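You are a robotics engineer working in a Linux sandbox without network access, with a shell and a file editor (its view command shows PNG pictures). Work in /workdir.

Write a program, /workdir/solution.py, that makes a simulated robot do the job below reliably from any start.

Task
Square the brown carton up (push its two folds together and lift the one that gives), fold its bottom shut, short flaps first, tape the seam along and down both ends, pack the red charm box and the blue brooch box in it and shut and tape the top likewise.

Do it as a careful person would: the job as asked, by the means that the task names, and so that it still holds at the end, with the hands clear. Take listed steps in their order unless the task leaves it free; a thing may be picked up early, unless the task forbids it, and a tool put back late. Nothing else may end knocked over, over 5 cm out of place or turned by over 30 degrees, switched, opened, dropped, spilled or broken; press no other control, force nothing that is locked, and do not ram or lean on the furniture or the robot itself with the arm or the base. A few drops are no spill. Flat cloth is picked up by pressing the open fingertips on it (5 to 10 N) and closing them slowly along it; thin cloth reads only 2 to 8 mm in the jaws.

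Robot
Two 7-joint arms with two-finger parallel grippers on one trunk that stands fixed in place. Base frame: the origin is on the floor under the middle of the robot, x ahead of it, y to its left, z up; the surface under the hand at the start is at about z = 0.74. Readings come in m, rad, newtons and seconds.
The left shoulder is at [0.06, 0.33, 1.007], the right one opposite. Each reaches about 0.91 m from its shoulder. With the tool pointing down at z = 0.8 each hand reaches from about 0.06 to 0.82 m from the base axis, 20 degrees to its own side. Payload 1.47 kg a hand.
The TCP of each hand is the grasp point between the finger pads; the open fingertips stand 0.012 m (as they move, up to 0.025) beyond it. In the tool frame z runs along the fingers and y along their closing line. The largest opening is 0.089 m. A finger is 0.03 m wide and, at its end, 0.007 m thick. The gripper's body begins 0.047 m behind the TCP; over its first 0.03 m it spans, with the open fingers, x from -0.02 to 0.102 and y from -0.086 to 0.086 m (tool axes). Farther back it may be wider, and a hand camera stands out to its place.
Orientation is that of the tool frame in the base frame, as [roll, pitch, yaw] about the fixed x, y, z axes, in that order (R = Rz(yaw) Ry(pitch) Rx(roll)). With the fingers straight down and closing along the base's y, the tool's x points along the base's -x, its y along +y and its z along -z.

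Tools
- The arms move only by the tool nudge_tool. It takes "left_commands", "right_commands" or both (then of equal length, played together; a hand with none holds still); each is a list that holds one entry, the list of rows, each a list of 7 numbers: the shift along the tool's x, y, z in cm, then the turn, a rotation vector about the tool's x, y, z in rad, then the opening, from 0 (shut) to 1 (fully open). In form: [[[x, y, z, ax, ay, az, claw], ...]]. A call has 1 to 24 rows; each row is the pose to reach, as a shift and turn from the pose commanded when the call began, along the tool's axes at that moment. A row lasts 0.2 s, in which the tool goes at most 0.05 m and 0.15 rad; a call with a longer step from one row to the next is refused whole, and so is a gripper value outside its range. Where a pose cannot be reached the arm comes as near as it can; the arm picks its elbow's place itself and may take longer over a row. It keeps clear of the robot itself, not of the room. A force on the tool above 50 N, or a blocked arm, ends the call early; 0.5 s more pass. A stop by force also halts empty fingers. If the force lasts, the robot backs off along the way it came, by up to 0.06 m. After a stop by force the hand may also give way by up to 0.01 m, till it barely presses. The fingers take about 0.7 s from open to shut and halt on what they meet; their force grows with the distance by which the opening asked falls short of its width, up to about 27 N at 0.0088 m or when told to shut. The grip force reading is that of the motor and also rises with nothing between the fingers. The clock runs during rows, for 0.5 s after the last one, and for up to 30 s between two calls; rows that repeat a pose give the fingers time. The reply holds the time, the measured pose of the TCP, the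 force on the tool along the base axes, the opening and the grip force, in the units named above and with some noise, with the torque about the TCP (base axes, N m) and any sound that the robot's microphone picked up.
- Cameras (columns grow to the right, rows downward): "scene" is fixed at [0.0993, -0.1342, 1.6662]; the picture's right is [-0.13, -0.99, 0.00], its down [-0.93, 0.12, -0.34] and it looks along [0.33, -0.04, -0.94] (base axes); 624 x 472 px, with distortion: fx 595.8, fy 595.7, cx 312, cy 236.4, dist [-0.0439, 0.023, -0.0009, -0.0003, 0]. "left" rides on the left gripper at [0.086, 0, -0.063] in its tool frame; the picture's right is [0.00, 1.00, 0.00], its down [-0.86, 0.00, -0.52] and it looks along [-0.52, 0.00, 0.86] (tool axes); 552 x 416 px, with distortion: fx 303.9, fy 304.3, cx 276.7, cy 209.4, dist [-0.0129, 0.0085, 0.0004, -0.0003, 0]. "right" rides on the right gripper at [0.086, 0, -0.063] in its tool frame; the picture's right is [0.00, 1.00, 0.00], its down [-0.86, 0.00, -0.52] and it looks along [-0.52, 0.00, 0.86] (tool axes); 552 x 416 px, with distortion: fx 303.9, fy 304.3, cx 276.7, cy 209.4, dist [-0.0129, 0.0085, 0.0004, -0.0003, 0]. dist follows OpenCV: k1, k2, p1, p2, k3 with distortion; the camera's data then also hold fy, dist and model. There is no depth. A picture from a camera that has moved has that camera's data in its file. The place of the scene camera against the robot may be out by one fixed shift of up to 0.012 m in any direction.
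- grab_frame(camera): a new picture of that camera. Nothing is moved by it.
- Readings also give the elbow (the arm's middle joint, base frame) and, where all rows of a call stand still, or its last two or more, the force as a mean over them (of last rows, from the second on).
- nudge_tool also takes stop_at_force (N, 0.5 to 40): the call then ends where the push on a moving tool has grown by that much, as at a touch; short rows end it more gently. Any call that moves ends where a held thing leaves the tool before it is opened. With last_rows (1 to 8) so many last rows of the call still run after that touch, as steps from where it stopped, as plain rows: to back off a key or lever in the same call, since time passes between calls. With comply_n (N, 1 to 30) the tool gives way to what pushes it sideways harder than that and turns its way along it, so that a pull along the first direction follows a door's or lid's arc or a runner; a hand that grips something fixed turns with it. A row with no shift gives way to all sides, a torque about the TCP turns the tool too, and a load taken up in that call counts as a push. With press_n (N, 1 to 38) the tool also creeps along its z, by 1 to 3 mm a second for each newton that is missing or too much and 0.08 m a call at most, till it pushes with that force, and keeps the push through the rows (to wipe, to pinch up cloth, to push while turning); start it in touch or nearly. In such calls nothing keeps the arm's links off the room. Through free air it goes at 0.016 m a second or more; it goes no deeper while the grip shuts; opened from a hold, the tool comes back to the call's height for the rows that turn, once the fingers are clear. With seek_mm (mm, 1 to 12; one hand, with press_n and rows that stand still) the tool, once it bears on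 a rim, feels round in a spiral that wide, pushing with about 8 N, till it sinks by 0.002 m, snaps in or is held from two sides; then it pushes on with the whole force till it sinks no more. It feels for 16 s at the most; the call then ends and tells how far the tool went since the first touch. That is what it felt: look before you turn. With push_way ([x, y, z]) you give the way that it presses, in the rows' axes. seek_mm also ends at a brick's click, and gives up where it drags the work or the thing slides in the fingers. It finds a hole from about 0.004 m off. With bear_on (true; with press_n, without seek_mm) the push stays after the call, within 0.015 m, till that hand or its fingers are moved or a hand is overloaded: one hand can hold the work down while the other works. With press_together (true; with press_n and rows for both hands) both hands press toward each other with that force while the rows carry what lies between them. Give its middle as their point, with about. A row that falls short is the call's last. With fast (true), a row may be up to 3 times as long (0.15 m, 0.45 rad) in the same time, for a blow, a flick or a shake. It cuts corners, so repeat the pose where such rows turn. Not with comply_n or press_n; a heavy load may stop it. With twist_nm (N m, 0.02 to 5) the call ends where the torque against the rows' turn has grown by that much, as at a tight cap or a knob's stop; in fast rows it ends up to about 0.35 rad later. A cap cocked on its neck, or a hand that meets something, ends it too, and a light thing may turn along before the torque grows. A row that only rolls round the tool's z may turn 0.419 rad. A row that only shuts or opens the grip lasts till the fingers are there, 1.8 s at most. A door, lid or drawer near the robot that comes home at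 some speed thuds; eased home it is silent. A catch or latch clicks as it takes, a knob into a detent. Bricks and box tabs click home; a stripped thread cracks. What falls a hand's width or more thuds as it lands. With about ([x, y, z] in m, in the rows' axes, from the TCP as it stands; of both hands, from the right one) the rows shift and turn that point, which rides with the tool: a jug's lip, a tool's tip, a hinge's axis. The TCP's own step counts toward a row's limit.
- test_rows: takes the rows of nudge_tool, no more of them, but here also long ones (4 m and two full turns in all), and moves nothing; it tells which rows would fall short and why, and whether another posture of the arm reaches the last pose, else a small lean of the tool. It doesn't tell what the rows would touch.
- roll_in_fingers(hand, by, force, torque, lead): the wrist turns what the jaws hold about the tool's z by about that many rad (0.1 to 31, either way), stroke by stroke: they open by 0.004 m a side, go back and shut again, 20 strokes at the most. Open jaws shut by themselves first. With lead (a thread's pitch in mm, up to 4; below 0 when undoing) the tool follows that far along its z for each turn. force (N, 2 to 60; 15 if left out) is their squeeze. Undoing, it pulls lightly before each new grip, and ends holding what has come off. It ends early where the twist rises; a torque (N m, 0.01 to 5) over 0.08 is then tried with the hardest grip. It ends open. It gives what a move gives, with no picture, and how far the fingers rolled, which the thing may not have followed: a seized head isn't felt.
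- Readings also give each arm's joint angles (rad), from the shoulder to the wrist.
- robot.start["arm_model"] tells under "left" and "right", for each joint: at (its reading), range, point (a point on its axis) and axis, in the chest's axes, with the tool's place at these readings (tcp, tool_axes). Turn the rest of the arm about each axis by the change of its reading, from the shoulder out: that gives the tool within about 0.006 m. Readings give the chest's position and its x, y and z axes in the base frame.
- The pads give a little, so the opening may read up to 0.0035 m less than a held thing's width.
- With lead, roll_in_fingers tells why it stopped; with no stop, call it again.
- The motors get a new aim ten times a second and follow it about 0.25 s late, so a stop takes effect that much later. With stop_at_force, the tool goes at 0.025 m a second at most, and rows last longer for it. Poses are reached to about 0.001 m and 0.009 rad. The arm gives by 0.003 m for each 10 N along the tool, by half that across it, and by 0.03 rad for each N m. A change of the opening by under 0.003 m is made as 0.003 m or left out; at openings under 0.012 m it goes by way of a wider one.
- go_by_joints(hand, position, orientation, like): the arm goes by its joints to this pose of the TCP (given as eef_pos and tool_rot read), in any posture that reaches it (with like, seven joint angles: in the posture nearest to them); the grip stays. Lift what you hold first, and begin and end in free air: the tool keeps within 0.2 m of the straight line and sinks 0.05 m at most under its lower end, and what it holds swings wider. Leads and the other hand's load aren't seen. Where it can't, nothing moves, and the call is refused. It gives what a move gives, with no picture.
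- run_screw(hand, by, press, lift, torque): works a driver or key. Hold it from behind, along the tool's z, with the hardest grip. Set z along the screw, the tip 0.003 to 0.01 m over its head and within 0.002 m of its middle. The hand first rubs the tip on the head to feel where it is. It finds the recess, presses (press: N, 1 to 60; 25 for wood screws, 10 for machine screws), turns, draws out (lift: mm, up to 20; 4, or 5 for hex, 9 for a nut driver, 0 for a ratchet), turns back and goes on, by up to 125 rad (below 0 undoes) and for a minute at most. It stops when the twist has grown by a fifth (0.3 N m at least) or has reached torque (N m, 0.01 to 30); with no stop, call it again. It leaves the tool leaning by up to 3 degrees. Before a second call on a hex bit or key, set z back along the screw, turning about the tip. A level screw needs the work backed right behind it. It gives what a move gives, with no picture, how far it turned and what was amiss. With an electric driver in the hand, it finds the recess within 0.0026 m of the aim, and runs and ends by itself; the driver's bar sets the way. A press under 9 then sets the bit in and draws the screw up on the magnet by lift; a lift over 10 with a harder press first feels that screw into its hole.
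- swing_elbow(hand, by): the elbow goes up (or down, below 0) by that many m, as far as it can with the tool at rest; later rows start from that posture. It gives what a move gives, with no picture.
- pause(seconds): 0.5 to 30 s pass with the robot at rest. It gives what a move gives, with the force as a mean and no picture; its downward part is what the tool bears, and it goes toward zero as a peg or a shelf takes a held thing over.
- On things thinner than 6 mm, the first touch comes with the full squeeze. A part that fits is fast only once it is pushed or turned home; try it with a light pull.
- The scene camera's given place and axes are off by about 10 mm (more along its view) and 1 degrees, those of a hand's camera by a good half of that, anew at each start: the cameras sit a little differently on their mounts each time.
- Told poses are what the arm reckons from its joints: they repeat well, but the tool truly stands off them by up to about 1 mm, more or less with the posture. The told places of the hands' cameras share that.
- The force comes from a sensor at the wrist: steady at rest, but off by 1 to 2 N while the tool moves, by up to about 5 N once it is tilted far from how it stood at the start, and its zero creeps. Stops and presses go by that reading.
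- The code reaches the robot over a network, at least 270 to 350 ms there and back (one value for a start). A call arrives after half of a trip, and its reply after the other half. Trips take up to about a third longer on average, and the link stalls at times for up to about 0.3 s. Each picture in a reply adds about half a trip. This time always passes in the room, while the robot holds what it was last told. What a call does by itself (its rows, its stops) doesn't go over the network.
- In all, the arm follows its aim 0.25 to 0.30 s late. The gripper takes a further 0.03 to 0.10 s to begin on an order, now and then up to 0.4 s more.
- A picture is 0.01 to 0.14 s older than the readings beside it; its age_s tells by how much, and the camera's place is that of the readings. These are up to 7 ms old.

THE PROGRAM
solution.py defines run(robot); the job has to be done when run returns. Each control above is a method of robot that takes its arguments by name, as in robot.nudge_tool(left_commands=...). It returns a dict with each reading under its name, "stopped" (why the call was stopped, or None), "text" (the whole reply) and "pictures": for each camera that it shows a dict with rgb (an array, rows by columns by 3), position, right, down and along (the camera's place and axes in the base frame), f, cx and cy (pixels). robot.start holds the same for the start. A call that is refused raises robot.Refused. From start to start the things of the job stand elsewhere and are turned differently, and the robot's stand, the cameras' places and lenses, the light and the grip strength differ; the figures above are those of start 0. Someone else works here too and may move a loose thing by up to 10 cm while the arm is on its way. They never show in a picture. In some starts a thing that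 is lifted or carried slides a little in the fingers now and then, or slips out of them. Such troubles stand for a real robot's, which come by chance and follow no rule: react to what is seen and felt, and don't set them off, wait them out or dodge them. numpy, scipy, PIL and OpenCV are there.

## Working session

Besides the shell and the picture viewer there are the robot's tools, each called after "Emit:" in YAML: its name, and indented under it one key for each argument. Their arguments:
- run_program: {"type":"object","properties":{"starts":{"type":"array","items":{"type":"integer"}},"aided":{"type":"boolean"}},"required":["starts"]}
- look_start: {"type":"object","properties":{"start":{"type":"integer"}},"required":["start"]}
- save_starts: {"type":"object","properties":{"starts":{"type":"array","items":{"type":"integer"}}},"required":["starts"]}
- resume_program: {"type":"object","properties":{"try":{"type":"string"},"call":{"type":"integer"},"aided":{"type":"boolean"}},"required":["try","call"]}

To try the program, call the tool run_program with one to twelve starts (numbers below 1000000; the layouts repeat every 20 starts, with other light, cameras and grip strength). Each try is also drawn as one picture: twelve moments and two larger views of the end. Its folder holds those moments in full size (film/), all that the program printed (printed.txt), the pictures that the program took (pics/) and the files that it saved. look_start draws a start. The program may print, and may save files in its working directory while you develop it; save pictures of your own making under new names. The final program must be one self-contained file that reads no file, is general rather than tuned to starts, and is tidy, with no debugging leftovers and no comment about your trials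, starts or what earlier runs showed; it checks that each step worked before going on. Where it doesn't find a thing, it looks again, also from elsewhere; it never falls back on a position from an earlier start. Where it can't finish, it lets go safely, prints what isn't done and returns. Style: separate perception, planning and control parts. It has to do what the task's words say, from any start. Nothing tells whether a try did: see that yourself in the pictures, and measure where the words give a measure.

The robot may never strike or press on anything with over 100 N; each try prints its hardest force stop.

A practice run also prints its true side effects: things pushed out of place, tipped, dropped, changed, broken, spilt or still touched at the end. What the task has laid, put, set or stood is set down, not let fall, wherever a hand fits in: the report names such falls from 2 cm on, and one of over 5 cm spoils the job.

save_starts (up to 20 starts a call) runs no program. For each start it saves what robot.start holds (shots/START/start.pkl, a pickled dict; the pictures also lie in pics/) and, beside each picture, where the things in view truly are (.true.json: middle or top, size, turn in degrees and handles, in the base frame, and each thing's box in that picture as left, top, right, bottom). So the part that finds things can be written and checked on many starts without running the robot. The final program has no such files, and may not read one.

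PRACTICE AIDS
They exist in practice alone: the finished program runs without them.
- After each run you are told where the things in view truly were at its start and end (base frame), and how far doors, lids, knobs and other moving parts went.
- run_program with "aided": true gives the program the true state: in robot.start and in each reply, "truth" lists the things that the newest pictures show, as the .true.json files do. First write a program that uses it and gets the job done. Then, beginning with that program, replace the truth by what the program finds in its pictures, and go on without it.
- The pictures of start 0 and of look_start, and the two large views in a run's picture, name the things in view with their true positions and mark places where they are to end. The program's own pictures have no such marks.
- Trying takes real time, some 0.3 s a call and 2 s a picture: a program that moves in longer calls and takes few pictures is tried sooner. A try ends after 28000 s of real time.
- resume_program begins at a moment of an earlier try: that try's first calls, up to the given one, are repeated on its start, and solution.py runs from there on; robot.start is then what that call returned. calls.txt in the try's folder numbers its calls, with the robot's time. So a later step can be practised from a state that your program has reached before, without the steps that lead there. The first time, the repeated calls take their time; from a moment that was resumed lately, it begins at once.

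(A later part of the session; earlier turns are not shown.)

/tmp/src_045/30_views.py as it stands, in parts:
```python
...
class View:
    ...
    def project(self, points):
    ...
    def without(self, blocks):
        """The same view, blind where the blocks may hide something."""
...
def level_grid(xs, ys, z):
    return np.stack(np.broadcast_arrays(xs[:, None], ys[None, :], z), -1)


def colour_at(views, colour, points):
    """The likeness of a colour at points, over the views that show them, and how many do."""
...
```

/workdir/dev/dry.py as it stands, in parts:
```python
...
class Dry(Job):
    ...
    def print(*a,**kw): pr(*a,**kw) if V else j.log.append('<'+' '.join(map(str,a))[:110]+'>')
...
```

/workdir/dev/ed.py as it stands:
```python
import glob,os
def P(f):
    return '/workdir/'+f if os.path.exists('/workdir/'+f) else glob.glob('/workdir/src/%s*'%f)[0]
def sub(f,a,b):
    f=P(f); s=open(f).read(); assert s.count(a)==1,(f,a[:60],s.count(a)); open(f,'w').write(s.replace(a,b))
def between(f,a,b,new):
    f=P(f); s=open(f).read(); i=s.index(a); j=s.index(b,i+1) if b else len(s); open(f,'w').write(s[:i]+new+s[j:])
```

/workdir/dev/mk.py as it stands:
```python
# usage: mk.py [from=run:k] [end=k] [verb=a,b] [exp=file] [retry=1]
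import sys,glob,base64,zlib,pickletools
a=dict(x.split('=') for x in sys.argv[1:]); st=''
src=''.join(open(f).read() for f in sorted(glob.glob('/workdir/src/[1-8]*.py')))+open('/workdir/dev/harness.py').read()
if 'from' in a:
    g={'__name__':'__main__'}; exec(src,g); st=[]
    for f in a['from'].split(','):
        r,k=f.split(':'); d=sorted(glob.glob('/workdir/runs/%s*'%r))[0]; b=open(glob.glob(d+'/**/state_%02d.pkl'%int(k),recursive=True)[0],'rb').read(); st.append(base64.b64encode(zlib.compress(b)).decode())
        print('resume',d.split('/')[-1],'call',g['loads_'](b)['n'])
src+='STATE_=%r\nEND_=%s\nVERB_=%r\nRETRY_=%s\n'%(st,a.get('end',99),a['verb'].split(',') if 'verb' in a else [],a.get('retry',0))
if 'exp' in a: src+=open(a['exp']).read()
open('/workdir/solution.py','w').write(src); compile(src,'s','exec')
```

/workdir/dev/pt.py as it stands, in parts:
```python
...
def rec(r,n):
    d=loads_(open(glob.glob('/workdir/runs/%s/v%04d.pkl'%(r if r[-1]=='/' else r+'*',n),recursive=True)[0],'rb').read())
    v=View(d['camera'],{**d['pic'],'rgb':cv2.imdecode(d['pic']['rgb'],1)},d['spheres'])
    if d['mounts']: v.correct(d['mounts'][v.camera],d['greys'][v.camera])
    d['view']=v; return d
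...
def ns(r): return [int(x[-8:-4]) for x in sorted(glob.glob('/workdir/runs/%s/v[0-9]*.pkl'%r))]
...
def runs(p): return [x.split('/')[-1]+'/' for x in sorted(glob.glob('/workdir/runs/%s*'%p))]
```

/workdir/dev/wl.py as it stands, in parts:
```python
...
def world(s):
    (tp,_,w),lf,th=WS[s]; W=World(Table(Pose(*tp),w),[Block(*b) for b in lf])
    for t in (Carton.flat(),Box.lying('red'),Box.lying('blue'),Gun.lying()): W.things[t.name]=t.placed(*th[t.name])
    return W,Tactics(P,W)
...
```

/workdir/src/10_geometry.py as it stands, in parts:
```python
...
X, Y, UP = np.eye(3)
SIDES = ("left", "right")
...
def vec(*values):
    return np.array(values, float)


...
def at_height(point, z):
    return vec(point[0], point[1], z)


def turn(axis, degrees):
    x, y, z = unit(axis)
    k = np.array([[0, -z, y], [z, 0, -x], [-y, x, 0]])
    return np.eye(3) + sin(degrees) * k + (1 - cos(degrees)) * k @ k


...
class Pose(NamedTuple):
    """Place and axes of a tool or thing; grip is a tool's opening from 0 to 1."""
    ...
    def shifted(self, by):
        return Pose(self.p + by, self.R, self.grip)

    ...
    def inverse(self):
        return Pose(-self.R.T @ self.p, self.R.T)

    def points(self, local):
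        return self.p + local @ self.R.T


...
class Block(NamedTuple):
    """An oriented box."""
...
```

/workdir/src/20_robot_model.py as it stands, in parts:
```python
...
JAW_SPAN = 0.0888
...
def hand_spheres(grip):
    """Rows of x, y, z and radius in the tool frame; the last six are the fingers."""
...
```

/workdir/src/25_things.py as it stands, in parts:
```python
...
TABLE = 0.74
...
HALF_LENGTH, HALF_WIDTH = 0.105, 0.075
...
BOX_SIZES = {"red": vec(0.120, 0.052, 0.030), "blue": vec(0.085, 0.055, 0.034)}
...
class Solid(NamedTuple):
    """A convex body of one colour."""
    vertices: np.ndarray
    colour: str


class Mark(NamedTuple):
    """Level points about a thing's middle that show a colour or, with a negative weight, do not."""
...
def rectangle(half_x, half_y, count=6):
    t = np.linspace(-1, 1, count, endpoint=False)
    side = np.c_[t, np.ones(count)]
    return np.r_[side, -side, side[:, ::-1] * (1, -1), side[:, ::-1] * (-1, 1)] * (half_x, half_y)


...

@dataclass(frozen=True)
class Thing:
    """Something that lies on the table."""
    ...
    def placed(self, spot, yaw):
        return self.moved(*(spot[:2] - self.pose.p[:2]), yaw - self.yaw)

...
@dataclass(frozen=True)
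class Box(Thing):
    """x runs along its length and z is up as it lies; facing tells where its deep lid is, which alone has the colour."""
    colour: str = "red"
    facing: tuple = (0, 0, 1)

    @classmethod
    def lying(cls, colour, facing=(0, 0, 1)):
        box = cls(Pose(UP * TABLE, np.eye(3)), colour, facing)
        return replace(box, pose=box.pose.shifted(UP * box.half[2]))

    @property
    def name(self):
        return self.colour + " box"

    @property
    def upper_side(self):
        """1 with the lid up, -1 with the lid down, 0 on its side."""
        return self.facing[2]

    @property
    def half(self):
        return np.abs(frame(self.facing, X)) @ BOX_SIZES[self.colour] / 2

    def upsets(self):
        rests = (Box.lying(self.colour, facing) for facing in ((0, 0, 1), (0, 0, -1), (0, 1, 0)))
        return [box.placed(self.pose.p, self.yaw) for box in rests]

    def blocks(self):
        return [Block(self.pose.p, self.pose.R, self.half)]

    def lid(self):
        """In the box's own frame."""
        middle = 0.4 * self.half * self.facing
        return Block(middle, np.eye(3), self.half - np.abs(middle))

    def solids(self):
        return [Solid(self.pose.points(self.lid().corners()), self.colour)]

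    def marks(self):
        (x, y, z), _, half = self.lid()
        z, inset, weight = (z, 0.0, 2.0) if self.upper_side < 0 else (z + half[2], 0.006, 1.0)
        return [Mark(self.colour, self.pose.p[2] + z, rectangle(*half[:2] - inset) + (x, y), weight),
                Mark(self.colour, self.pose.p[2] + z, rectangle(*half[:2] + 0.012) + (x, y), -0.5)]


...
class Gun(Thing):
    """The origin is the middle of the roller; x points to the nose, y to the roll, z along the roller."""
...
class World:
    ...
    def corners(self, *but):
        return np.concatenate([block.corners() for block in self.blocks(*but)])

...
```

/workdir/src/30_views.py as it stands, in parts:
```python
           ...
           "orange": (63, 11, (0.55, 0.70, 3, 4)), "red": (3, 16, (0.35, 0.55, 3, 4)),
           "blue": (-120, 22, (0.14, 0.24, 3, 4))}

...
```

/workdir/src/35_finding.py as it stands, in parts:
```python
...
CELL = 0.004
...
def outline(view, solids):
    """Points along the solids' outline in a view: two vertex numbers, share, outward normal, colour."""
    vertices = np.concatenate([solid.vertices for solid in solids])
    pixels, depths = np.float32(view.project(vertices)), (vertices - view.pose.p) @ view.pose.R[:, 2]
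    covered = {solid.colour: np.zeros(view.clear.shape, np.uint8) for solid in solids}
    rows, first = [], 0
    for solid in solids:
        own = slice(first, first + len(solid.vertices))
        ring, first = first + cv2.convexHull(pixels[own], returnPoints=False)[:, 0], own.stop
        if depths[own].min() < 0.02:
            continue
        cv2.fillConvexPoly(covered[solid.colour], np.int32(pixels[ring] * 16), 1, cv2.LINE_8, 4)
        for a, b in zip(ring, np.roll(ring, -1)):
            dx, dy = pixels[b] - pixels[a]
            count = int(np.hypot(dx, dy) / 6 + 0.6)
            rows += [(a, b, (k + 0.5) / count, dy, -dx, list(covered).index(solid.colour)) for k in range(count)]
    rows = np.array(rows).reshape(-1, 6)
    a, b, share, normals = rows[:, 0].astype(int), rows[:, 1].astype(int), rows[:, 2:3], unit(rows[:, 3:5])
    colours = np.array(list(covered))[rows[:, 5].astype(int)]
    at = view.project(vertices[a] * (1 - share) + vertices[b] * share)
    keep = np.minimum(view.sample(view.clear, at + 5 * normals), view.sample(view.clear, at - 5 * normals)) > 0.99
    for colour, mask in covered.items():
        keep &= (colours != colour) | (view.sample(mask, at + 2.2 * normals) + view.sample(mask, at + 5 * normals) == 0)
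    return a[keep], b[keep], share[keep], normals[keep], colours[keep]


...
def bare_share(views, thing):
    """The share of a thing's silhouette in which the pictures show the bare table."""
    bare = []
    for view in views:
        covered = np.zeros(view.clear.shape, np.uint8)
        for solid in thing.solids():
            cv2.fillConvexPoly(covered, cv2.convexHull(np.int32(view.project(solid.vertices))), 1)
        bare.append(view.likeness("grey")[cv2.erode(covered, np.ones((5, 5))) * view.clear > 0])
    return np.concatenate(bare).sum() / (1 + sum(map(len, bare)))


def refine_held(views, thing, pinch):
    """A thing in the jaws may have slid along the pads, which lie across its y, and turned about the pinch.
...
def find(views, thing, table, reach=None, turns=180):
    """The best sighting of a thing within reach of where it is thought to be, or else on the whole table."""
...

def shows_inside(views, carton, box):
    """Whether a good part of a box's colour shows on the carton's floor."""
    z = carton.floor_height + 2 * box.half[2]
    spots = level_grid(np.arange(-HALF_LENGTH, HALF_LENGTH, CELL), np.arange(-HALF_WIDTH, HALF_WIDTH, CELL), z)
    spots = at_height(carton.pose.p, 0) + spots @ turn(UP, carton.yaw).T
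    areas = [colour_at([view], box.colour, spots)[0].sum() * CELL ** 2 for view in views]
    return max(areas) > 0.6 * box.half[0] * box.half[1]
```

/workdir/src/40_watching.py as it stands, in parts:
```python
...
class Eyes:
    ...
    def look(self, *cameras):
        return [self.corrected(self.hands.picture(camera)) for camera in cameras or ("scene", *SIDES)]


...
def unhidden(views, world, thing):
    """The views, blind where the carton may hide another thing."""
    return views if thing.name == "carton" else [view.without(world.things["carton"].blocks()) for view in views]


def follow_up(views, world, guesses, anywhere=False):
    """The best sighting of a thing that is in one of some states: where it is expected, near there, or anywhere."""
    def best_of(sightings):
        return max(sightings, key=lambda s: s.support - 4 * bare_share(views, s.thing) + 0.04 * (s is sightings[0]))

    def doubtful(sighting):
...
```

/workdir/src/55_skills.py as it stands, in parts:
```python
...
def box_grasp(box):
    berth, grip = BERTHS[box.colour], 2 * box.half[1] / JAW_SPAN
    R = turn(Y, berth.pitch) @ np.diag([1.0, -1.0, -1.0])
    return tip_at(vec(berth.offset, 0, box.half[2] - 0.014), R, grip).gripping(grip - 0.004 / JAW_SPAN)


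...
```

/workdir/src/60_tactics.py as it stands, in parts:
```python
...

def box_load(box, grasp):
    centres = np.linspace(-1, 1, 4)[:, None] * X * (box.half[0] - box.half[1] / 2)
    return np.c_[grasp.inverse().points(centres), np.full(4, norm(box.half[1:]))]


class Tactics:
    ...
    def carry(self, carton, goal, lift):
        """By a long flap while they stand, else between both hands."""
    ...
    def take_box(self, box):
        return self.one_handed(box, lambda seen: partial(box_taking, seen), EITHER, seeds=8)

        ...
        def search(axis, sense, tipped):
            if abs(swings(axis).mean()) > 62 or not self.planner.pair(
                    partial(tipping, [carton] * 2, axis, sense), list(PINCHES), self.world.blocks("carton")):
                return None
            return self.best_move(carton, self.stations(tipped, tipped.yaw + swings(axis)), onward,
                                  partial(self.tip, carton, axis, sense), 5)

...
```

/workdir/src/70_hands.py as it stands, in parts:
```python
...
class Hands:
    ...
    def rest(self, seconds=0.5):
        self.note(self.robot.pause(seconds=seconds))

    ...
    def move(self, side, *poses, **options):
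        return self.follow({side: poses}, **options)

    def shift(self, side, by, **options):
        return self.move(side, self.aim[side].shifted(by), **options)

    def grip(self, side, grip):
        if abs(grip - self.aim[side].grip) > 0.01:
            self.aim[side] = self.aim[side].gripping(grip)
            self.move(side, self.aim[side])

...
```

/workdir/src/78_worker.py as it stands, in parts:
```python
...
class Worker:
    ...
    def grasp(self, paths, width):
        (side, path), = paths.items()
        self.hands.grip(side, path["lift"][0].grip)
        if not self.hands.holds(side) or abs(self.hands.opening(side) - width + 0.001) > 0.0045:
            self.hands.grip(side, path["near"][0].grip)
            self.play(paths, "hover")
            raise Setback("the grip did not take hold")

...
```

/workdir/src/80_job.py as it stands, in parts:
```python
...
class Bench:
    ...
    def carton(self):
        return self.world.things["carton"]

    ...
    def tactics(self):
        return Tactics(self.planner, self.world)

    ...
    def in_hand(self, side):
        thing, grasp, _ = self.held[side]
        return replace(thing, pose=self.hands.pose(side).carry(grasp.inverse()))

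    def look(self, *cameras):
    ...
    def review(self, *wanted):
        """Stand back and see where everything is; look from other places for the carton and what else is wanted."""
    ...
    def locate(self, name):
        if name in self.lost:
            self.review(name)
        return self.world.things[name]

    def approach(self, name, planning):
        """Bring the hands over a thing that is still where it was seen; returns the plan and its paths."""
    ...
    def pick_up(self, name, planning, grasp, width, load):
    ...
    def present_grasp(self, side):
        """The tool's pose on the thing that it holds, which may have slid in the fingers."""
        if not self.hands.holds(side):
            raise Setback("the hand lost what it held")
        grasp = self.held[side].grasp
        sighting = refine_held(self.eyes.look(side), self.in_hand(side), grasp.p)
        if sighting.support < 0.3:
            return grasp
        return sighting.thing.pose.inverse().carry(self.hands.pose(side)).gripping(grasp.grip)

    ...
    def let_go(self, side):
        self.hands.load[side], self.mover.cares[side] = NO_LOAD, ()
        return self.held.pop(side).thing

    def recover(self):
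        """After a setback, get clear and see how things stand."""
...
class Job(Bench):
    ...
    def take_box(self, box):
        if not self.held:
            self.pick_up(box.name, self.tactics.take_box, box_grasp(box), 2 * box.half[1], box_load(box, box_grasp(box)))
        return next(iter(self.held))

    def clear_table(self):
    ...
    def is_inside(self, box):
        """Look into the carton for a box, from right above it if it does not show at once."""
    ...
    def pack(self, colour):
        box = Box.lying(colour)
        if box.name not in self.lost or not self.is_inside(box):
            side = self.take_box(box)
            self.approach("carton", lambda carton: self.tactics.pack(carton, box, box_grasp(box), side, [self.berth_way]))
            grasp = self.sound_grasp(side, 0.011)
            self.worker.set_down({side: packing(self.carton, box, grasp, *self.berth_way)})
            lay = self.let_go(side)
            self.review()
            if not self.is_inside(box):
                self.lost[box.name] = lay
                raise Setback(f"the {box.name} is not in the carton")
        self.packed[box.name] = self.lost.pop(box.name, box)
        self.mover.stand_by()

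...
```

View /workdir/view/a.png

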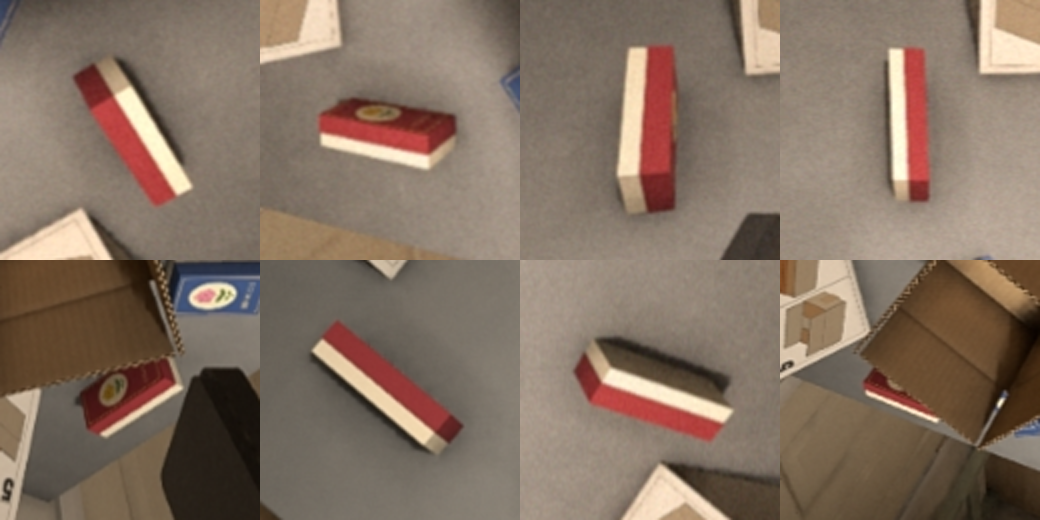

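```bash
cd /workdir; cat > /tmp/e.py <<'EOF'
exec(open('/workdir/dev/ed.py').read())
between('25','class Box(Thing):','@dataclass(frozen=True)\nclass Gun(Thing):','''class Box(Thing):
    """x runs along its length. Only its deep lid has the colour; upper_side is 1 with that up, -1 with it down, else 0."""
    colour: str = "red"
    upper_side: int = 1

    @classmethod
    def lying(cls, colour, upper_side=1):
        box = cls(Pose(UP * TABLE, np.eye(3)), colour, upper_side)
        return replace(box, pose=box.pose.shifted(UP * box.half[2]))

    @property
    def name(self):
        return self.colour + " box"

    @property
    def half(self):
        return BOX_SIZES[self.colour][[0, 1, 2] if self.upper_side else [0, 2, 1]] / 2

    def upsets(self):
        return [Box.lying(self.colour, side).placed(self.pose.p, self.yaw) for side in (1, -1, 0)]

    def blocks(self):
        return [Block(self.pose.p, self.pose.R, self.half)]

    def lid(self):
        less = 0.4 * self.half * (UP if self.upper_side else Y)
        return Block(self.pose.points(less * self.upper_side), self.pose.R, self.half - less)

    def solids(self):
        return [Solid(self.lid().corners(), self.colour)]

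    def marks(self):
        (_, _, z), _, half = self.lid()
        z, inset, weight = (z, 0.0, 2.0) if self.upper_side < 0 else (z + half[2], 0.006, 1.0)
        return [Mark(self.colour, z, rectangle(*half[:2] - inset), weight),
                Mark(self.colour, z, rectangle(*half[:2] + 0.012), -0.5)]


''')
sub('30','''           "blue": (-120, 22, (0.14, 0.24, 3, 4))}''','''           "blue": (-120, 22, (0.14, 0.24, 3, 4)), "pale": (0, 360, (-1, -0.5, 0.15, 0.22))}''')
between('35','def shows_inside(views, carton, box):',None,'''def shows_inside(views, carton, box):
    """Whether a good part of a box's lid, or else most of its underside, shows on the carton's floor."""
    length, width, height = BOX_SIZES[box.colour]
    spots = level_grid(np.arange(-HALF_LENGTH, HALF_LENGTH, CELL), np.arange(-HALF_WIDTH, HALF_WIDTH, CELL), height)
    spots = at_height(carton.pose.p, carton.floor_height) + spots @ turn(UP, carton.yaw).T
    return any(colour_at([view], colour, spots)[0].sum() * CELL ** 2 > share * length * width
               for view in views for colour, share in ((box.colour, 0.15), ("pale", 0.6)))


''')
sub('80','''        grasp = self.held[side].grasp
        sighting = refine_held(self.eyes.look(side), self.in_hand(side), grasp.p)
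        if sighting.support < 0.3:''','''        thing, grasp, _ = self.held[side]
        sighting = refine_held(self.eyes.look(side), self.in_hand(side), grasp.p)
        if sighting.support < 0.3 or thing.upper_side < 1:''')
sub('80','''        if not self.held:
            self.pick_up(box.name, self.tactics.take_box, box_grasp(box), 2 * box.half[1], box_load(box, box_grasp(box)))
''','''        if not self.held:
            box = self.locate(box.name)
            self.pick_up(box.name, self.tactics.take_box, box_grasp(box), 2 * box.half[1], box_load(box))
''')
sub('60','''def box_load(box, grasp):
    centres = np.linspace(-1, 1, 4)[:, None] * X * (box.half[0] - box.half[1] / 2)
    return np.c_[grasp.inverse()''','''def box_load(box):
    centres = np.linspace(-1, 1, 4)[:, None] * X * (box.half[0] - box.half[1] / 2)
    return np.c_[box_grasp(box).inverse()''')
sub('80','''            side = self.take_box(box)
            self.approach("carton"''','''            side = self.take_box(box)
            box = self.held[side].thing
            self.approach("carton"''')
EOF
python3 /tmp/e.py; cat > exp/upset.py <<'EOF'
def PRE_(job,R):
    H=job.hands; R.n=463; H.aim={s:H.pose(s) for s in SIDES}
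    def tr(n): return {k:v for k,v in R.T[n].items() if k in('centre','yaw','tilt')}
    def topple(box,roll,way):
        side=job.take_box(box); b=job.held[side].thing; g=b.pose.inverse().carry(H.aim[side].shifted(-UP*0.09))
        Rr=b.pose.R@turn(X,roll*-np.sign(b.pose.R[:,1]@way)); p=at_height(b.pose.p,TABLE+np.abs(Rr[2])@b.half+0.003)
        pose=Pose(p,Rr).carry(g); S=hand_spheres((2*b.half[1]+0.016)/JAW_SPAN)
        low=(pose.points(S[:,:3])[:,2]-S[:,3]).min()-TABLE
        pose=pose.shifted(UP*max(0,0.004-low)); print('low',low)
        print(H.move(side,pose.shifted(UP*0.06),pose,step=0.02))
        th=job.let_go(side); H.grip(side,(2*b.half[1]+0.016)/JAW_SPAN); H.shift(side,-pose.R[:,2]*0.05,step=0.01); H.shift(side,UP*0.1)
        job.lost[th.name]=th; job.review(th.name); t=job.world.things[th.name]
        n={'red':'red charm box','blue':'blue brooch box'}[box.colour]; print('TOPPLED',R.n,tr(n),t.upper_side,t.pose.p,t.yaw)
    job.lost['red box']=job.world.things.pop('red box'); job.review('red box')
    topple(job.world.things['red box'],48,-Y); topple(job.world.things['blue box'],66,Y)
EOF
python3 dev/mk.py from=062_start44:10 exp=exp/upset.py retry=1
```

```text
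resume 062_start44 call 404
```

Emit:
resume_program:
  try: "063_start44"
  call: 463
  aided: true

```text
start 44: the program ran to its end; ended at 1364 s after 295 calls; force stops 0; side effects: none; picture: runs/064_start44/film.png
truly, at the start (base frame, m): brown carton middle [0.495, -0.067, 0.742], turned 13.0 degrees; red charm box middle [0.659, 0.211, 0.755], turned -99.0 degrees; brown carton inside top [0.505, -0.111, 0.818], turned 13.0 degrees; blue brooch box middle [0.507, 0.159, 0.757], turned -141.0 degrees; brown carton left bottom flap middle [0.485, -0.157, 0.748], turned to 0.0 degrees (shut 90.0, open 0.0); brown carton left wall middle [0.466, -0.074, 0.748], turned to 2.0 degrees (shut 90.0, open 0.0); brown carton front bottom flap middle [0.515, -0.154, 0.742], turned to 0.0 degrees (shut 90.0, open 0.0); brown carton left top flap middle [0.447, 0.009, 0.748], turned to 0.0 degrees (shut 90.0, open 0.0); brown carton front top flap middle [0.475, 0.019, 0.742], turned to 0.0 degrees (shut 90.0, open 0.0); brown carton back bottom flap middle [0.661, -0.12, 0.751], turned to 0.0 degrees (shut 90.0, open 0.0); brown carton back wall middle [0.641, -0.033, 0.751], turned to 178.0 degrees (shut 90.0, open 0.0); red tape gun middle [0.591, -0.352, 0.769], turned 9.0 degrees; brown carton back top flap middle [0.621, 0.053, 0.751], turned to 0.0 degrees (shut 90.0, open 0.0)
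truly, at the end (base frame, m): brown carton middle [0.524, 0.142, 0.792], turned -7.0 degrees; brown carton front top flap middle [0.52, 0.104, 0.843], turned to 90.3 degrees (shut 90.0, open 0.0); brown carton left top flap middle [0.45, 0.075, 0.839], turned to 90.0 degrees (shut 90.0, open 0.0); brown carton back top flap middle [0.516, 0.027, 0.843], turned to 90.3 degrees (shut 90.0, open 0.0); brown carton left wall middle [0.412, 0.079, 0.792], turned to 87.6 degrees (shut 90.0, open 0.0); brown carton right top flap middle [0.586, 0.055, 0.839], turned to 90.0 degrees (shut 90.0, open 0.0)
truly, parts that move: brown carton left bottom flap turns from 90 (shut) to 0 (open) degrees: 0 at the start, 0 to 89.9 on the way, 89.9 at the end; brown carton left wall turns from 90 (shut) to 0 (open) degrees: 2 at the start, 2 to 87.6 on the way, 87.6 at the end; brown carton front bottom flap turns from 90 (shut) to 0 (open) degrees: 0 at the start, 0 to 90.2 on the way, 90 at the end; brown carton left top flap turns from 90 (shut) to 0 (open) degrees: 0 at the start, 0 to 127.8 on the way, 90 at the end; brown carton front top flap turns from 90 (shut) to 0 (open) degrees: 0 at the start, 0 to 90.3 on the way, 90.3 at the end; brown carton back bottom flap turns from 90 (shut) to 0 (open) degrees: 0 at the start, 0 to 90.2 on the way, 90 at the end; brown carton back wall turns from 90 (shut) to 0 (open) degrees: 178 at the start, 92.4 to 178 on the way, 92.4 at the end; brown carton back top flap turns from 90 (shut) to 0 (open) degrees: 0 at the start, -1.9 to 90.7 on the way, 90.3 at the end
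end #758 t=1362 real 779
```

```bash
cd /workdir; grep -v "bear" runs/064*/log.txt | cut -c1-150 | head -70
```

```text
   #467 see 514,-86,57 sk87 2,4,2,3 s0.81 err 2,1,2/-0.6 | sk88  @445,-49
   #467 see red box s1.00 err 3,0,0/-0.3 up [0. 0. 1.] at [0.668 0.236] -10
   #473 at red box cost 0.23 {'l': (1,)} err 1,0,0/0.0 
low 0.003144063527177665
None
   #488 see 514,-87,57 sk87 2,4,2,3 s0.85 err 2,1,2/-0.7 | sk88 B90,90,90,90 @445,-49
   #488 see red box s1.00 err 4,1,0/-0.3 up [0. 0. 1.] at [0.673 0.252] -13
TOPPLED 488 {'centre': [0.669, 0.251, 0.755], 'yaw': -103.0, 'tilt': 0} 1 [0.673 0.252 0.755] -13.270475771668385
   #494 at blue box cost 0.21 {'l': (-1,)} err -0,3,0/-0.6 
   #497 see blue box s0.49 err -1,2,0/-0.4 up [0. 0. 1.] at [0.506 0.161] 129
low -0.009329637983151229
None
   #511 see 514,-87,57 sk87 2,4,2,3 s0.83 err 2,1,2/-0.7 | sk88 B90,90,90,90 @445,-49
   #511 see red box s1.00 err 4,1,0/-0.3 up [0. 0. 1.] at [0.695 0.254] -13
   #511 see blue box s0.95 err 2,0,0/-0.2 up [0. 0. 1.] at [0.494 0.147] 126
TOPPLED 511 {'centre': [0.492, 0.147, 0.757], 'yaw': -144.0, 'tilt': 0} 1 [0.494 0.147 0.757] 125.78952362467767
[10] pack the red box #511 t=910 real 84 cpu 3
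   #517 at red box cost 0.27 {'l': (1,)} err 2,1,0/-0.2 
   #527 at carton cost 0.54 {'l': (-1, 1)} err 2,1,2/-0.6 
   #528 held red box s1.00 d [-2.  0.  0.] [-0.   0.6  0. ] err -0,1,-0/-0.5
   #531 nudge_tool stopped in row 11 (left hand): the force on the tool changed by as muc
   #541 see 514,-86,57 sk87 2,5,2,3 s0.83 err 2,1,2/-0.7 | sk88 B90,90,90,90 @445,-49
[11] pack the blue box #541 t=964 real 148 cpu 3
   #545 at blue box cost 0.35 {'l': (1,)} err 2,-1,0/0.2 
   #561 at carton cost 0.43 {'l': (-1, 1)} err 2,1,2/-0.7 
   #562 held blue box s0.94 d [-0.  0. -3.] [-0.  -2.3  0. ] err 2,4,-2/-1.1
   #565 nudge_tool stopped in row 12 (left hand): the force on the tool changed by as muc
   #574 see 514,-87,57 sk87 2,5,2,3 s0.84 err 2,0,2/-0.7 | sk88 B90,90,90,90 @445,-49
[12] fold the top's short flaps #574 t=1021 real 222 cpu 4
   #584 at carton cost 0.50 {'l': (1,), 'r': (-1,)} err 0,-1,2/-0.6 
   #588 see 512,-88,57 sk87 5,4,2,1 s0.72 err -0,-2,2/-0.7 | sk88 B90,90,90,90 @445,-49
   #599 see 514,-87,57 sk87 70,70,2,2 s0.82 err 1,-1,2/-0.5 | sk88 B90,90,90,90 T66,66,0,0 @446,-49
[13] fold the top's long flaps #599 t=1065 real 286 cpu 5
   #606 at carton cost 0.30 {'r': (-1, 1)} err 1,0,2/-0.6 -> 516,66,-7 sk87 70,70,2,2
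   #609 see 514,-87,58 sk88 69,70,-1,1 s0.88 err 1,1,2/-0.5 | sk88 B90,90,90,90 T66,66,0,0 @446,-49
   #620 see 517,67,-7 sk87 70,70,1,3 s0.91 err 1,1,2/-0.2 | sk88 B90,90,90,90 T66,66,0,0 @522,142
   #627 at carton cost 0.42 {'l': (1,), 'r': (-1,)} err 1,-0,2/0.6 
   #631 see 515,64,-7 sk88 70,69,1,3 s0.80 err -0,-1,2/0.5 | sk88 B90,90,90,90 T66,66,0,0 @522,142
   #643 see 517,66,-7 sk88 90,90,52,50 s0.93 err 2,0,2/0.3 | sk88 B90,90,90,90 T88,89,45,52 @521,142
[14] take the tape gun #643 t=1154 real 402 cpu 15
   #650 at tape gun cost 0.54 {'r': ()} err 0,0,0/1.4 
   #653 see tape gun s0.63 err -0,-1,0/2.8 up [0. 0. 1.] at [ 0.74  -0.375] 12
[15] tape the top #655 t=1175 real 425 cpu 15
   #670 held tape gun s0.62 d [ 0.  0. -7.] [0.  1.7 0. ] err -0,-0,0/-14.2
   #711 nudge_tool  heard: rip, snap, rip
   #712 nudge_tool  heard: snap
   #725 see 520,66,-7 sk87 90,90,90,90 s0.89 err 2,0,2/-0.5 | sk88 B90,90,90,90 T90,90,90,90 @524,142
   #725 tape 1 ???
   #729 tape -1 ???
   #739 tape 0 yyyyyyyyyy
   #739 tape 1 yyy
   #739 tape -1 yyy
[16] put the tape gun back #739 t=1331 real 719 cpu 16
   #746 held tape gun s0.63 d [ 1.  0. -6.] [0.  0.9 0. ] err 1,0,-0/0.3
   #749 nudge_tool stopped in row 13 (right hand): the force on the tool changed by as mu
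   #758 see 520,66,-8 sk87 90,90,90,90 s0.89 err 2,0,2/-0.8 | sk88 B90,90,90,90 T90,90,90,90 @524,142
   #758 see tape gun s0.90 err 2,1,0/0.8 up [0. 0. 1.] at [ 0.742 -0.374] 12
end #758 t=1362 real 779
```

```bash
cd /workdir; cat > exp/upset.py <<'EOF'
def PRE_(job,R):
    H=job.hands
    def tr(c): return {k:v for k,v in R.T[{'red':'red charm box','blue':'blue brooch box'}[c]].items() if k in('centre','yaw','tilt')}
    def topple(box,roll,way,spot):
        side=job.take_box(box); b=job.held[side].thing; g=b.pose.inverse().carry(H.aim[side].shifted(-UP*0.09))
        Rr=b.pose.R@turn(X,roll*-np.sign(b.pose.R[:,1]@way)); p=at_height(spot,TABLE+np.abs(Rr[2])@b.half+0.003)
        pose=Pose(p,Rr).carry(g); S=hand_spheres((2*b.half[1]+0.008)/JAW_SPAN)
        low=(pose.points(S[:,:3])[:,2]-S[:,3]).min()-TABLE
        pose=pose.shifted(UP*max(0,0.004-low))
        print('low',low,H.move(side,pose.shifted(UP*0.06),pose,step=0.02))
        th=job.let_go(side); H.grip(side,(2*b.half[1]+0.008)/JAW_SPAN); H.shift(side,-pose.R[:,2]*0.05,step=0.045); H.shift(side,UP*0.1)
        job.lost[th.name]=th; job.review(th.name); t=job.world.things[th.name]
        print('TOPPLED',R.n,roll,tr(box.colour),t.upper_side,t.pose.p,t.yaw)
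    for c,want,spot in(('red',180,vec(.64,.17)),('blue',90,vec(.48,.15))):
        for k in range(7):
            t=tr(c)['tilt']
            if abs(t-want)<10: break
            topple(job.world.things[c+' box'],*((48,Y*(-1)**(k//2)) if 80<t<100 else (78+4*k,Y)),spot)
EOF
python3 dev/mk.py from=064_start44:10 exp=exp/upset.py retry=1
```

```text
resume 064_start44 call 511
```

Emit:
resume_program:
  try: "064_start44"
  call: 511
  aided: true

```text
start 44: the program crashed; ended at 912 s after 0 calls; force stops 0; side effects: none; picture: runs/065_start44/film.png
truly, at the start (base frame, m): brown carton middle [0.495, -0.067, 0.742], turned 13.0 degrees; red charm box middle [0.659, 0.211, 0.755], turned -99.0 degrees; brown carton inside top [0.505, -0.111, 0.818], turned 13.0 degrees; blue brooch box middle [0.507, 0.159, 0.757], turned -141.0 degrees; brown carton left bottom flap middle [0.485, -0.157, 0.748], turned to 0.0 degrees (shut 90.0, open 0.0); brown carton left wall middle [0.466, -0.074, 0.748], turned to 2.0 degrees (shut 90.0, open 0.0); brown carton front bottom flap middle [0.515, -0.154, 0.742], turned to 0.0 degrees (shut 90.0, open 0.0); brown carton left top flap middle [0.447, 0.009, 0.748], turned to 0.0 degrees (shut 90.0, open 0.0); brown carton front top flap middle [0.475, 0.019, 0.742], turned to 0.0 degrees (shut 90.0, open 0.0); brown carton back bottom flap middle [0.661, -0.12, 0.751], turned to 0.0 degrees (shut 90.0, open 0.0); brown carton back wall middle [0.641, -0.033, 0.751], turned to 178.0 degrees (shut 90.0, open 0.0); red tape gun middle [0.591, -0.352, 0.769], turned 9.0 degrees; brown carton back top flap middle [0.621, 0.053, 0.751], turned to 0.0 degrees (shut 90.0, open 0.0)
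truly, at the end (base frame, m): brown carton middle [0.445, -0.049, 0.792], turned 58.0 degrees; red charm box middle [0.691, 0.253, 0.755], turned -103.0 degrees; brown carton inside top [0.51, -0.09, 0.748], turned 58.0 degrees; blue brooch box middle [0.492, 0.147, 0.757], turned -144.0 degrees; brown carton left top flap middle [0.455, -0.177, 0.877], turned to 0.5 degrees (shut 90.0, open 0.0); brown carton right top flap middle [0.569, 0.003, 0.877], turned to -0.0 degrees (shut 90.0, open 0.0); brown carton front top flap middle [0.446, -0.049, 0.881], turned to 0.4 degrees (shut 90.0, open 0.0); brown carton back top flap middle [0.578, -0.126, 0.881], turned to -0.2 degrees (shut 90.0, open 0.0); brown carton left wall middle [0.455, -0.178, 0.792], turned to 87.6 degrees (shut 90.0, open 0.0)
truly, parts that move: brown carton left bottom flap turns from 90 (shut) to 0 (open) degrees: 0 at the start, 0 to 89.9 on the way, 89.9 at the end; brown carton left wall turns from 90 (shut) to 0 (open) degrees: 2 at the start, 2 to 87.6 on the way, 87.6 at the end; brown carton front bottom flap turns from 90 (shut) to 0 (open) degrees: 0 at the start, 0 to 90.2 on the way, 90.2 at the end; brown carton left top flap turns from 90 (shut) to 0 (open) degrees: 0 at the start, 0 to 0.5 on the way, 0.5 at the end; brown carton front top flap turns from 90 (shut) to 0 (open) degrees: 0 at the start, 0 to 0.4 on the way, 0.4 at the end; brown carton back bottom flap turns from 90 (shut) to 0 (open) degrees: 0 at the start, 0 to 90.2 on the way, 90.2 at the end; brown carton back wall turns from 90 (shut) to 0 (open) degrees: 178 at the start, 92.4 to 178 on the way, 92.4 at the end; brown carton back top flap turns from 90 (shut) to 0 (open) degrees: 0 at the start, -0.2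 to 0 on the way, -0.2 at the end
Traceback (most recent call last):
  File "solution.py", line 2813, in run
    if 'PRE_' in G_: PRE_(job,R)
                     ~~~~^^^^^^^
  File "solution.py", line 2847, in PRE_
    t=tr(c)['tilt']
      ~~^^^
  File "solution.py", line 2834, in tr
    def tr(c): return {k:v for k,v in R.T[{'red':'red charm box','blue':'blue brooch box'}[c]].items() if k in('centre','yaw','tilt')}
                                      ~~~^^^^^^^^^^^^^^^^^^^^^^^^^^^^^^^^^^^^^^^^^^^^^^^^^^^^^
KeyError: 'red charm box'
```

```bash
cd /workdir; grep -v "bear\|see [0-9]" runs/065*/log.txt | cut -c1-150 | head -70
```

```text
grep: runs/065*/log.txt: No such file or directory
```

```bash
cd /workdir; sed -i 's/^    H=job.hands$/    H=job.hands; job.review()/' exp/upset.py; python3 dev/mk.py from=064_start44:10 exp=exp/upset.py retry=1
```

```text
resume 064_start44 call 511
```

Emit:
resume_program:
  try: "064_start44"
  call: 511
  aided: true

```text
start 44: the program crashed; ended at 1043 s after 83 calls; force stops 0; side effects: order charms was dropped, not set down; red charm box was let fall 24 cm into its place; picture: runs/066_start44/film.png
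truly, at the start (base frame, m): brown carton middle [0.495, -0.067, 0.742], turned 13.0 degrees; red charm box middle [0.659, 0.211, 0.755], turned -99.0 degrees; brown carton inside top [0.505, -0.111, 0.818], turned 13.0 degrees; blue brooch box middle [0.507, 0.159, 0.757], turned -141.0 degrees; brown carton left bottom flap middle [0.485, -0.157, 0.748], turned to 0.0 degrees (shut 90.0, open 0.0); brown carton left wall middle [0.466, -0.074, 0.748], turned to 2.0 degrees (shut 90.0, open 0.0); brown carton front bottom flap middle [0.515, -0.154, 0.742], turned to 0.0 degrees (shut 90.0, open 0.0); brown carton left top flap middle [0.447, 0.009, 0.748], turned to 0.0 degrees (shut 90.0, open 0.0); brown carton front top flap middle [0.475, 0.019, 0.742], turned to 0.0 degrees (shut 90.0, open 0.0); brown carton back bottom flap middle [0.661, -0.12, 0.751], turned to 0.0 degrees (shut 90.0, open 0.0); brown carton back wall middle [0.641, -0.033, 0.751], turned to 178.0 degrees (shut 90.0, open 0.0); red tape gun middle [0.591, -0.352, 0.769], turned 9.0 degrees; brown carton back top flap middle [0.621, 0.053, 0.751], turned to 0.0 degrees (shut 90.0, open 0.0)
truly, at the end (base frame, m): brown carton middle [0.445, -0.049, 0.792], turned 58.0 degrees; red charm box middle [0.531, 0.101, 0.766], turned -53.0 degrees; brown carton inside top [0.51, -0.09, 0.748], turned 58.0 degrees; blue brooch box middle [0.48, 0.161, 0.757], turned -147.0 degrees; red tape gun middle [0.592, -0.353, 0.769], turned 9.0 degrees; brown carton left top flap middle [0.455, -0.177, 0.877], turned to 0.5 degrees (shut 90.0, open 0.0); brown carton left wall middle [0.455, -0.178, 0.792], turned to 87.6 degrees (shut 90.0, open 0.0); brown carton back top flap middle [0.578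, -0.126, 0.881], turned to -0.2 degrees (shut 90.0, open 0.0); square picture glass middle [0.545, -0.608, 0.746], turned -156.0 degrees; square bronze rim middle [0.63, -0.6, 0.745], turned -66.0 degrees; brown carton back wall middle [0.578, -0.126, 0.792], turned to 92.4 degrees (shut 90.0, open 0.0); brown carton left bottom flap middle [0.474, -0.145, 0.746], turned to 89.9 degrees (shut 90.0, open 0.0); brown carton back bottom flap middle [0.546, -0.105, 0.742], turned to 90.2 degrees (shut 90.0, open 0.0); round picture glass middle [0.526, -0.685, 0.746], turned -46.0 degrees; oval brass setting middle [0.617, -0.677, 0.744], turned -74.0 degrees; brown carton front top flap middle [0.446, -0.049, 0.881], turned to 0.4 degrees (shut 90.0, open 0.0)
truly, parts that move: brown carton left bottom flap turns from 90 (shut) to 0 (open) degrees: 0 at the start, 0 to 89.9 on the way, 89.9 at the end; brown carton left wall turns from 90 (shut) to 0 (open) degrees: 2 at the start, 2 to 87.6 on the way, 87.6 at the end; brown carton front bottom flap turns from 90 (shut) to 0 (open) degrees: 0 at the start, 0 to 90.2 on the way, 90.2 at the end; brown carton left top flap turns from 90 (shut) to 0 (open) degrees: 0 at the start, 0 to 0.5 on the way, 0.5 at the end; brown carton front top flap turns from 90 (shut) to 0 (open) degrees: 0 at the start, 0 to 0.4 on the way, 0.4 at the end; brown carton back bottom flap turns from 90 (shut) to 0 (open) degrees: 0 at the start, 0 to 90.2 on the way, 90.2 at the end; brown carton back wall turns from 90 (shut) to 0 (open) degrees: 178 at the start, 92.4 to 178 on the way, 92.4 at the end; brown carton back top flap turns from 90 (shut) to 0 (open) degrees: 0 at the start, -0.2 to 0 on the way, -0.2 at the end
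Traceback (most recent call last):
  File "solution.py", line 2813, in run
    if 'PRE_' in G_: PRE_(job,R)
                     ~~~~^^^^^^^
  File "solution.py", line 2849, in PRE_
    topple(job.world.things[c+' box'],*((48,Y*(-1)**(k//2)) if 80<t<100 else (78+4*k,Y)),spot)
    ~~~~~~^^^^^^^^^^^^^^^^^^^^^^^^^^^^^^^^^^^^^^^^^^^^^^^^^^^^^^^^^^^^^^^^^^^^^^^^^^^^^^^^^^^^
  File "solution.py", line 2836, in topple
    side=job.take_box(box); b=job.held[side].thing; g=b.pose.inverse().carry(H.aim[side].shifted(-UP*0.09))
  File "solution.py", line 2611, in take_box
    self.pick_up(box.name, self.tactics.take_box, box_grasp(box), 2 * box.half[1], box_load(box))
    ~~~~~~~~~~~~^^^^^^^^^^^^^^^^^^^^^^^^^^^^^^^^^^^^^^^^^^^^^^^^^^^^^^^^^^^^^^^^^^^^^^^^^^^^^^^^^
  File "solution.py", line 2433, in pick_up
    self.worker.grasp(paths, width)
    ~~~~~~~~~~~~~~~~~^^^^^^^^^^^^^^
  File "solution.py", line 2200, in grasp
    raise Setback("the grip did not take hold")
<run_path>.Setback: the grip did not take hold
```

```bash
cd /workdir; grep -v "bear\|see [0-9]" runs/066*/log.txt | cut -c1-150 | head -70
```

```text
   #520 at red box cost 0.27 {'l': (1,)} err 2,1,0/-0.0 
low -0.03140351799928387 None
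   #537 see red box s1.00 err 4,-1,0/-0.4 up [0. 0. 1.] at [0.678 0.169] 45
TOPPLED 537 78 {'centre': [0.674, 0.17, 0.755], 'yaw': -45.0, 'tilt': 0} 1 [0.678 0.169 0.755] 44.62040718902929
   #542 at red box cost 0.44 {'l': (1,)} err 2,-0,0/-0.0 
   #548 nudge_tool stopped in row 15 (left hand): the arm was blocked (hand on something 
low -0.03793814427206754 stopped in row 15 (left hand): the arm was blocked (hand on something outside); the commanded pose is now the measured one
   #552 go_by_joints  heard: thud
   #559 see red box s1.00 err 4,0,0/0.2 up [0. 0. 1.] at [0.7  0.27] -43
TOPPLED 559 82 {'centre': [0.696, 0.27, 0.755], 'yaw': 47.0, 'tilt': 0} 1 [0.7   0.27  0.755] -42.75389185948514
   #566 at red box cost 0.37 {'l': (1,)} err 2,-0,0/-0.7 
low -0.04435127441273101 None
   #576 go_by_joints  heard: thud
   #582 see blue box s1.00 err 3,0,0/-1.0 up [0. 0. 1.] at [0.483 0.161] 122
   #582 see red box s0.58 err -25,-487,0/-28.1 up [0. 0. 1.] at [ 0.506 -0.386] -171
TOPPLED 582 86 {'centre': [0.531, 0.101, 0.766], 'yaw': -53.0, 'tilt': 90} 0 [ 0.506 -0.386  0.766] -171.08156795903096
   #588 at red box cost 0.79 {'r': (-1,)} err -22,-486,0/-27.6 
```

```bash
cd /workdir; export OMP_NUM_THREADS=1 OPENBLAS_NUM_THREADS=1; cat > /tmp/e.py <<'EOF'
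exec(open('/workdir/dev/ed.py').read())
between('40','def unhidden(views, world, thing):','def follow_up(','''def unhidden(views, world, thing):
    """The views, blind where other things may hide a small thing or be taken for it."""
    others = [block for name, known in world.things.items() if name != thing.name for block in known.blocks()]
    return views if thing.name == "carton" else [view.without(others) for view in views]


''')
EOF
python3 /tmp/e.py; cat > /tmp/b.py <<'EOF'
exec(open('/workdir/dev/pt.py').read())
r='066_start44/'; N=[n for n in ns(r) if 576<n<=582]; D=[rec(r,n) for n in N]; V=[d['view'] for d in D]; W=D[-1]['world']
t0=time.time(); s=follow_up(V,W,[Box.lying('red').placed(vec(.7,.27),0)],True); print(N,s.support,s.thing.upper_side,s.thing.pose.p,s.thing.yaw,time.time()-t0)
for b in s.thing.upsets():
    x=find(unhidden(V,W,b),b,W.table); print(b.upper_side,x.support,x.thing.pose.p,bare_share(unhidden(V,W,b),x.thing))
# false alarms of the pale test
for r in runs('062'):
    L=open('/workdir/runs/'+r+'log.txt').read(); a,b,c=[int(re.search(r'\[%d\].*#(\d+)'%k,L)[1]) for k in (9,11,12)]; o=[]
    for n in ns(r):
        if a-4<n<=c:
            d=rec(r,n); ct=d['world'].things['carton']
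            spots=at_height(ct.pose.p,ct.floor_height)+level_grid(np.arange(-HALF_LENGTH, HALF_LENGTH, CELL), np.arange(-HALF_WIDTH, HALF_WIDTH, CELL),.032)@turn(UP,ct.yaw).T
            if n>b-12: o.append(colour_at([d['view']],'pale',spots)[0].sum()*CELL**2/(.085*.055))
    print(r,'%.2f'%max(o),end='; ')
EOF
python3 /tmp/b.py
```

```text
[580, 581, 582] 0.6097560975609756 0 [0.536 0.097 0.766] 36.98175701772149 0.31941914558410645
1 0.29411764705882354 [0.531 0.108 0.755] 0.49433723
-1 0.37777777777777777 [0.556 0.075 0.755] 0.5640819
0 0.6097560975609756 [0.536 0.097 0.766] 0.3222886
062_start42/ 0.75; 062_start44/ 0.61; 062_start45/ 0.65; 062_start46/ 0.90; 062_start47/ 0.50; 062_start48/ 0.38; 062_start50/ 0.59; 062_start52/ 0.56; 062_start53/ 0.58; 062_start55/ 0.55; 062_start60/ 0.61; 062_start61/ 0.62; 
```

```bash
cd /workdir; export OMP_NUM_THREADS=1 OPENBLAS_NUM_THREADS=1; cat > /tmp/e.py <<'EOF'
exec(open('/workdir/dev/ed.py').read())
sub('30',''', "pale": (0, 360, (-1, -0.5, 0.15, 0.22))}''','}')
between('35','def shows_inside(views, carton, box):',None,'''def shows_inside(views, carton, box):
    """Whether a good part of a box's lid shows on the carton's floor."""
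    length, width, height = BOX_SIZES[box.colour]
    spots = level_grid(np.arange(-HALF_LENGTH, HALF_LENGTH, CELL), np.arange(-HALF_WIDTH, HALF_WIDTH, CELL), height)
    spots = at_height(carton.pose.p, carton.floor_height) + spots @ turn(UP, carton.yaw).T
    return max(colour_at([view], box.colour, spots)[0].sum() for view in views) * CELL ** 2 > 0.15 * length * width


''')
sub('25','''    """A convex body of one colour."""
    vertices: np.ndarray
    colour: str
''','''    """A convex body of one colour; one that does not show it only hides the others."""
    vertices: np.ndarray
    colour: str
    shows: bool = True
''')
sub('25','''        return [Solid(self.lid().corners(), self.colour)]''','''        base = [Solid(block.corners(), self.colour, False) for block in self.blocks() if self.upper_side < 0]
        return [Solid(self.lid().corners(), self.colour), *base]''')
sub('35',"count = int(np.hypot(dx, dy) / 6 + 0.6)\n","count = int(np.hypot(dx, dy) / 6 + 0.6) * solid.shows\n")
sub('35','''        for solid in thing.solids():
            cv2.fillConvexPoly(covered, cv2.convexHull(np.int32(view.project(solid.vertices))), 1)''','''        for solid in thing.solids():
            cv2.fillConvexPoly(covered, cv2.convexHull(np.int32(view.project(solid.vertices))), 1)''')
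sub('40','''    def best_of(sightings):
        return max(sightings, key=lambda s: s.support - 4 * bare_share(views, s.thing) + 0.04 * (s is sightings[0]))
''','''    def merit(sighting):
        """A box's pale base looks like the table, so that does not count against it."""
        return sighting.support - (0 if isinstance(sighting.thing, Box) else 4 * bare_share(views, sighting.thing))

    def best_of(sightings):
        return max(sightings, key=lambda sighting: merit(sighting) + 0.04 * (sighting is sightings[0]))
''')
sub('80','''            if not self.is_inside(box):
                self.lost''','''            if box.upper_side >= 0 and not self.is_inside(box):
                self.lost''')
EOF
python3 /tmp/e.py; cat > exp/upset.py <<'EOF'
def PRE_(job,R):
    H=job.hands; job.review()
    def tr(c): return {k:v for k,v in R.T[{'red':'red charm box','blue':'blue brooch box'}[c]].items() if k in('centre','yaw','tilt')}
    def topple(box,roll,way,spot):
        side=job.take_box(box); b=job.held[side].thing; g=b.pose.inverse().carry(H.aim[side].shifted(-UP*0.09)); b=b.placed(spot,180*round(b.yaw/180))
        Rr=b.pose.R@turn(X,roll*-np.sign(b.pose.R[:,1]@way)); p=at_height(spot,TABLE+np.abs(Rr[2])@b.half+0.003)
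        o=(2*b.half[1]+0.02)/JAW_SPAN; pose=Pose(p,Rr).carry(g); S=hand_spheres(o)
        low=(pose.points(S[:,:3])[:,2]-S[:,3]).min()-TABLE
        pose=pose.shifted(UP*max(0,0.004-low)); up=b.pose.carry(g).shifted(UP*0.09)
        print('low',low,H.move(side,up,pose.shifted(UP*0.06),pose,step=0.02))
        th=job.let_go(side); H.grip(side,o); H.rest(); H.shift(side,-pose.R[:,2]*0.04,step=0.045); H.move(side,Pose(H.aim[side].p+UP*0.01,up.R,o)); H.shift(side,UP*0.1)
        job.lost[th.name]=th; job.review(th.name); t=job.world.things[th.name]
        print('TOPPLED',R.n,roll,tr(box.colour),t.upper_side,t.pose.p,t.yaw)
    for c,want,spot in(('blue',90,vec(.47,.13)),('red',180,vec(.64,.17))):
        for k in range(6):
            t=tr(c)['tilt']
            if abs(t-want)<10: break
            try: topple(job.world.things[c+' box'],*((48,Y*(-1)**(k//2)) if 80<t<100 else (72+3*k,Y)),spot)
            except Setback as e: print('FAIL',e); job.recover()
EOF
python3 dev/mk.py from=064_start44:10 exp=exp/upset.py retry=1
```

```text
resume 064_start44 call 511
```

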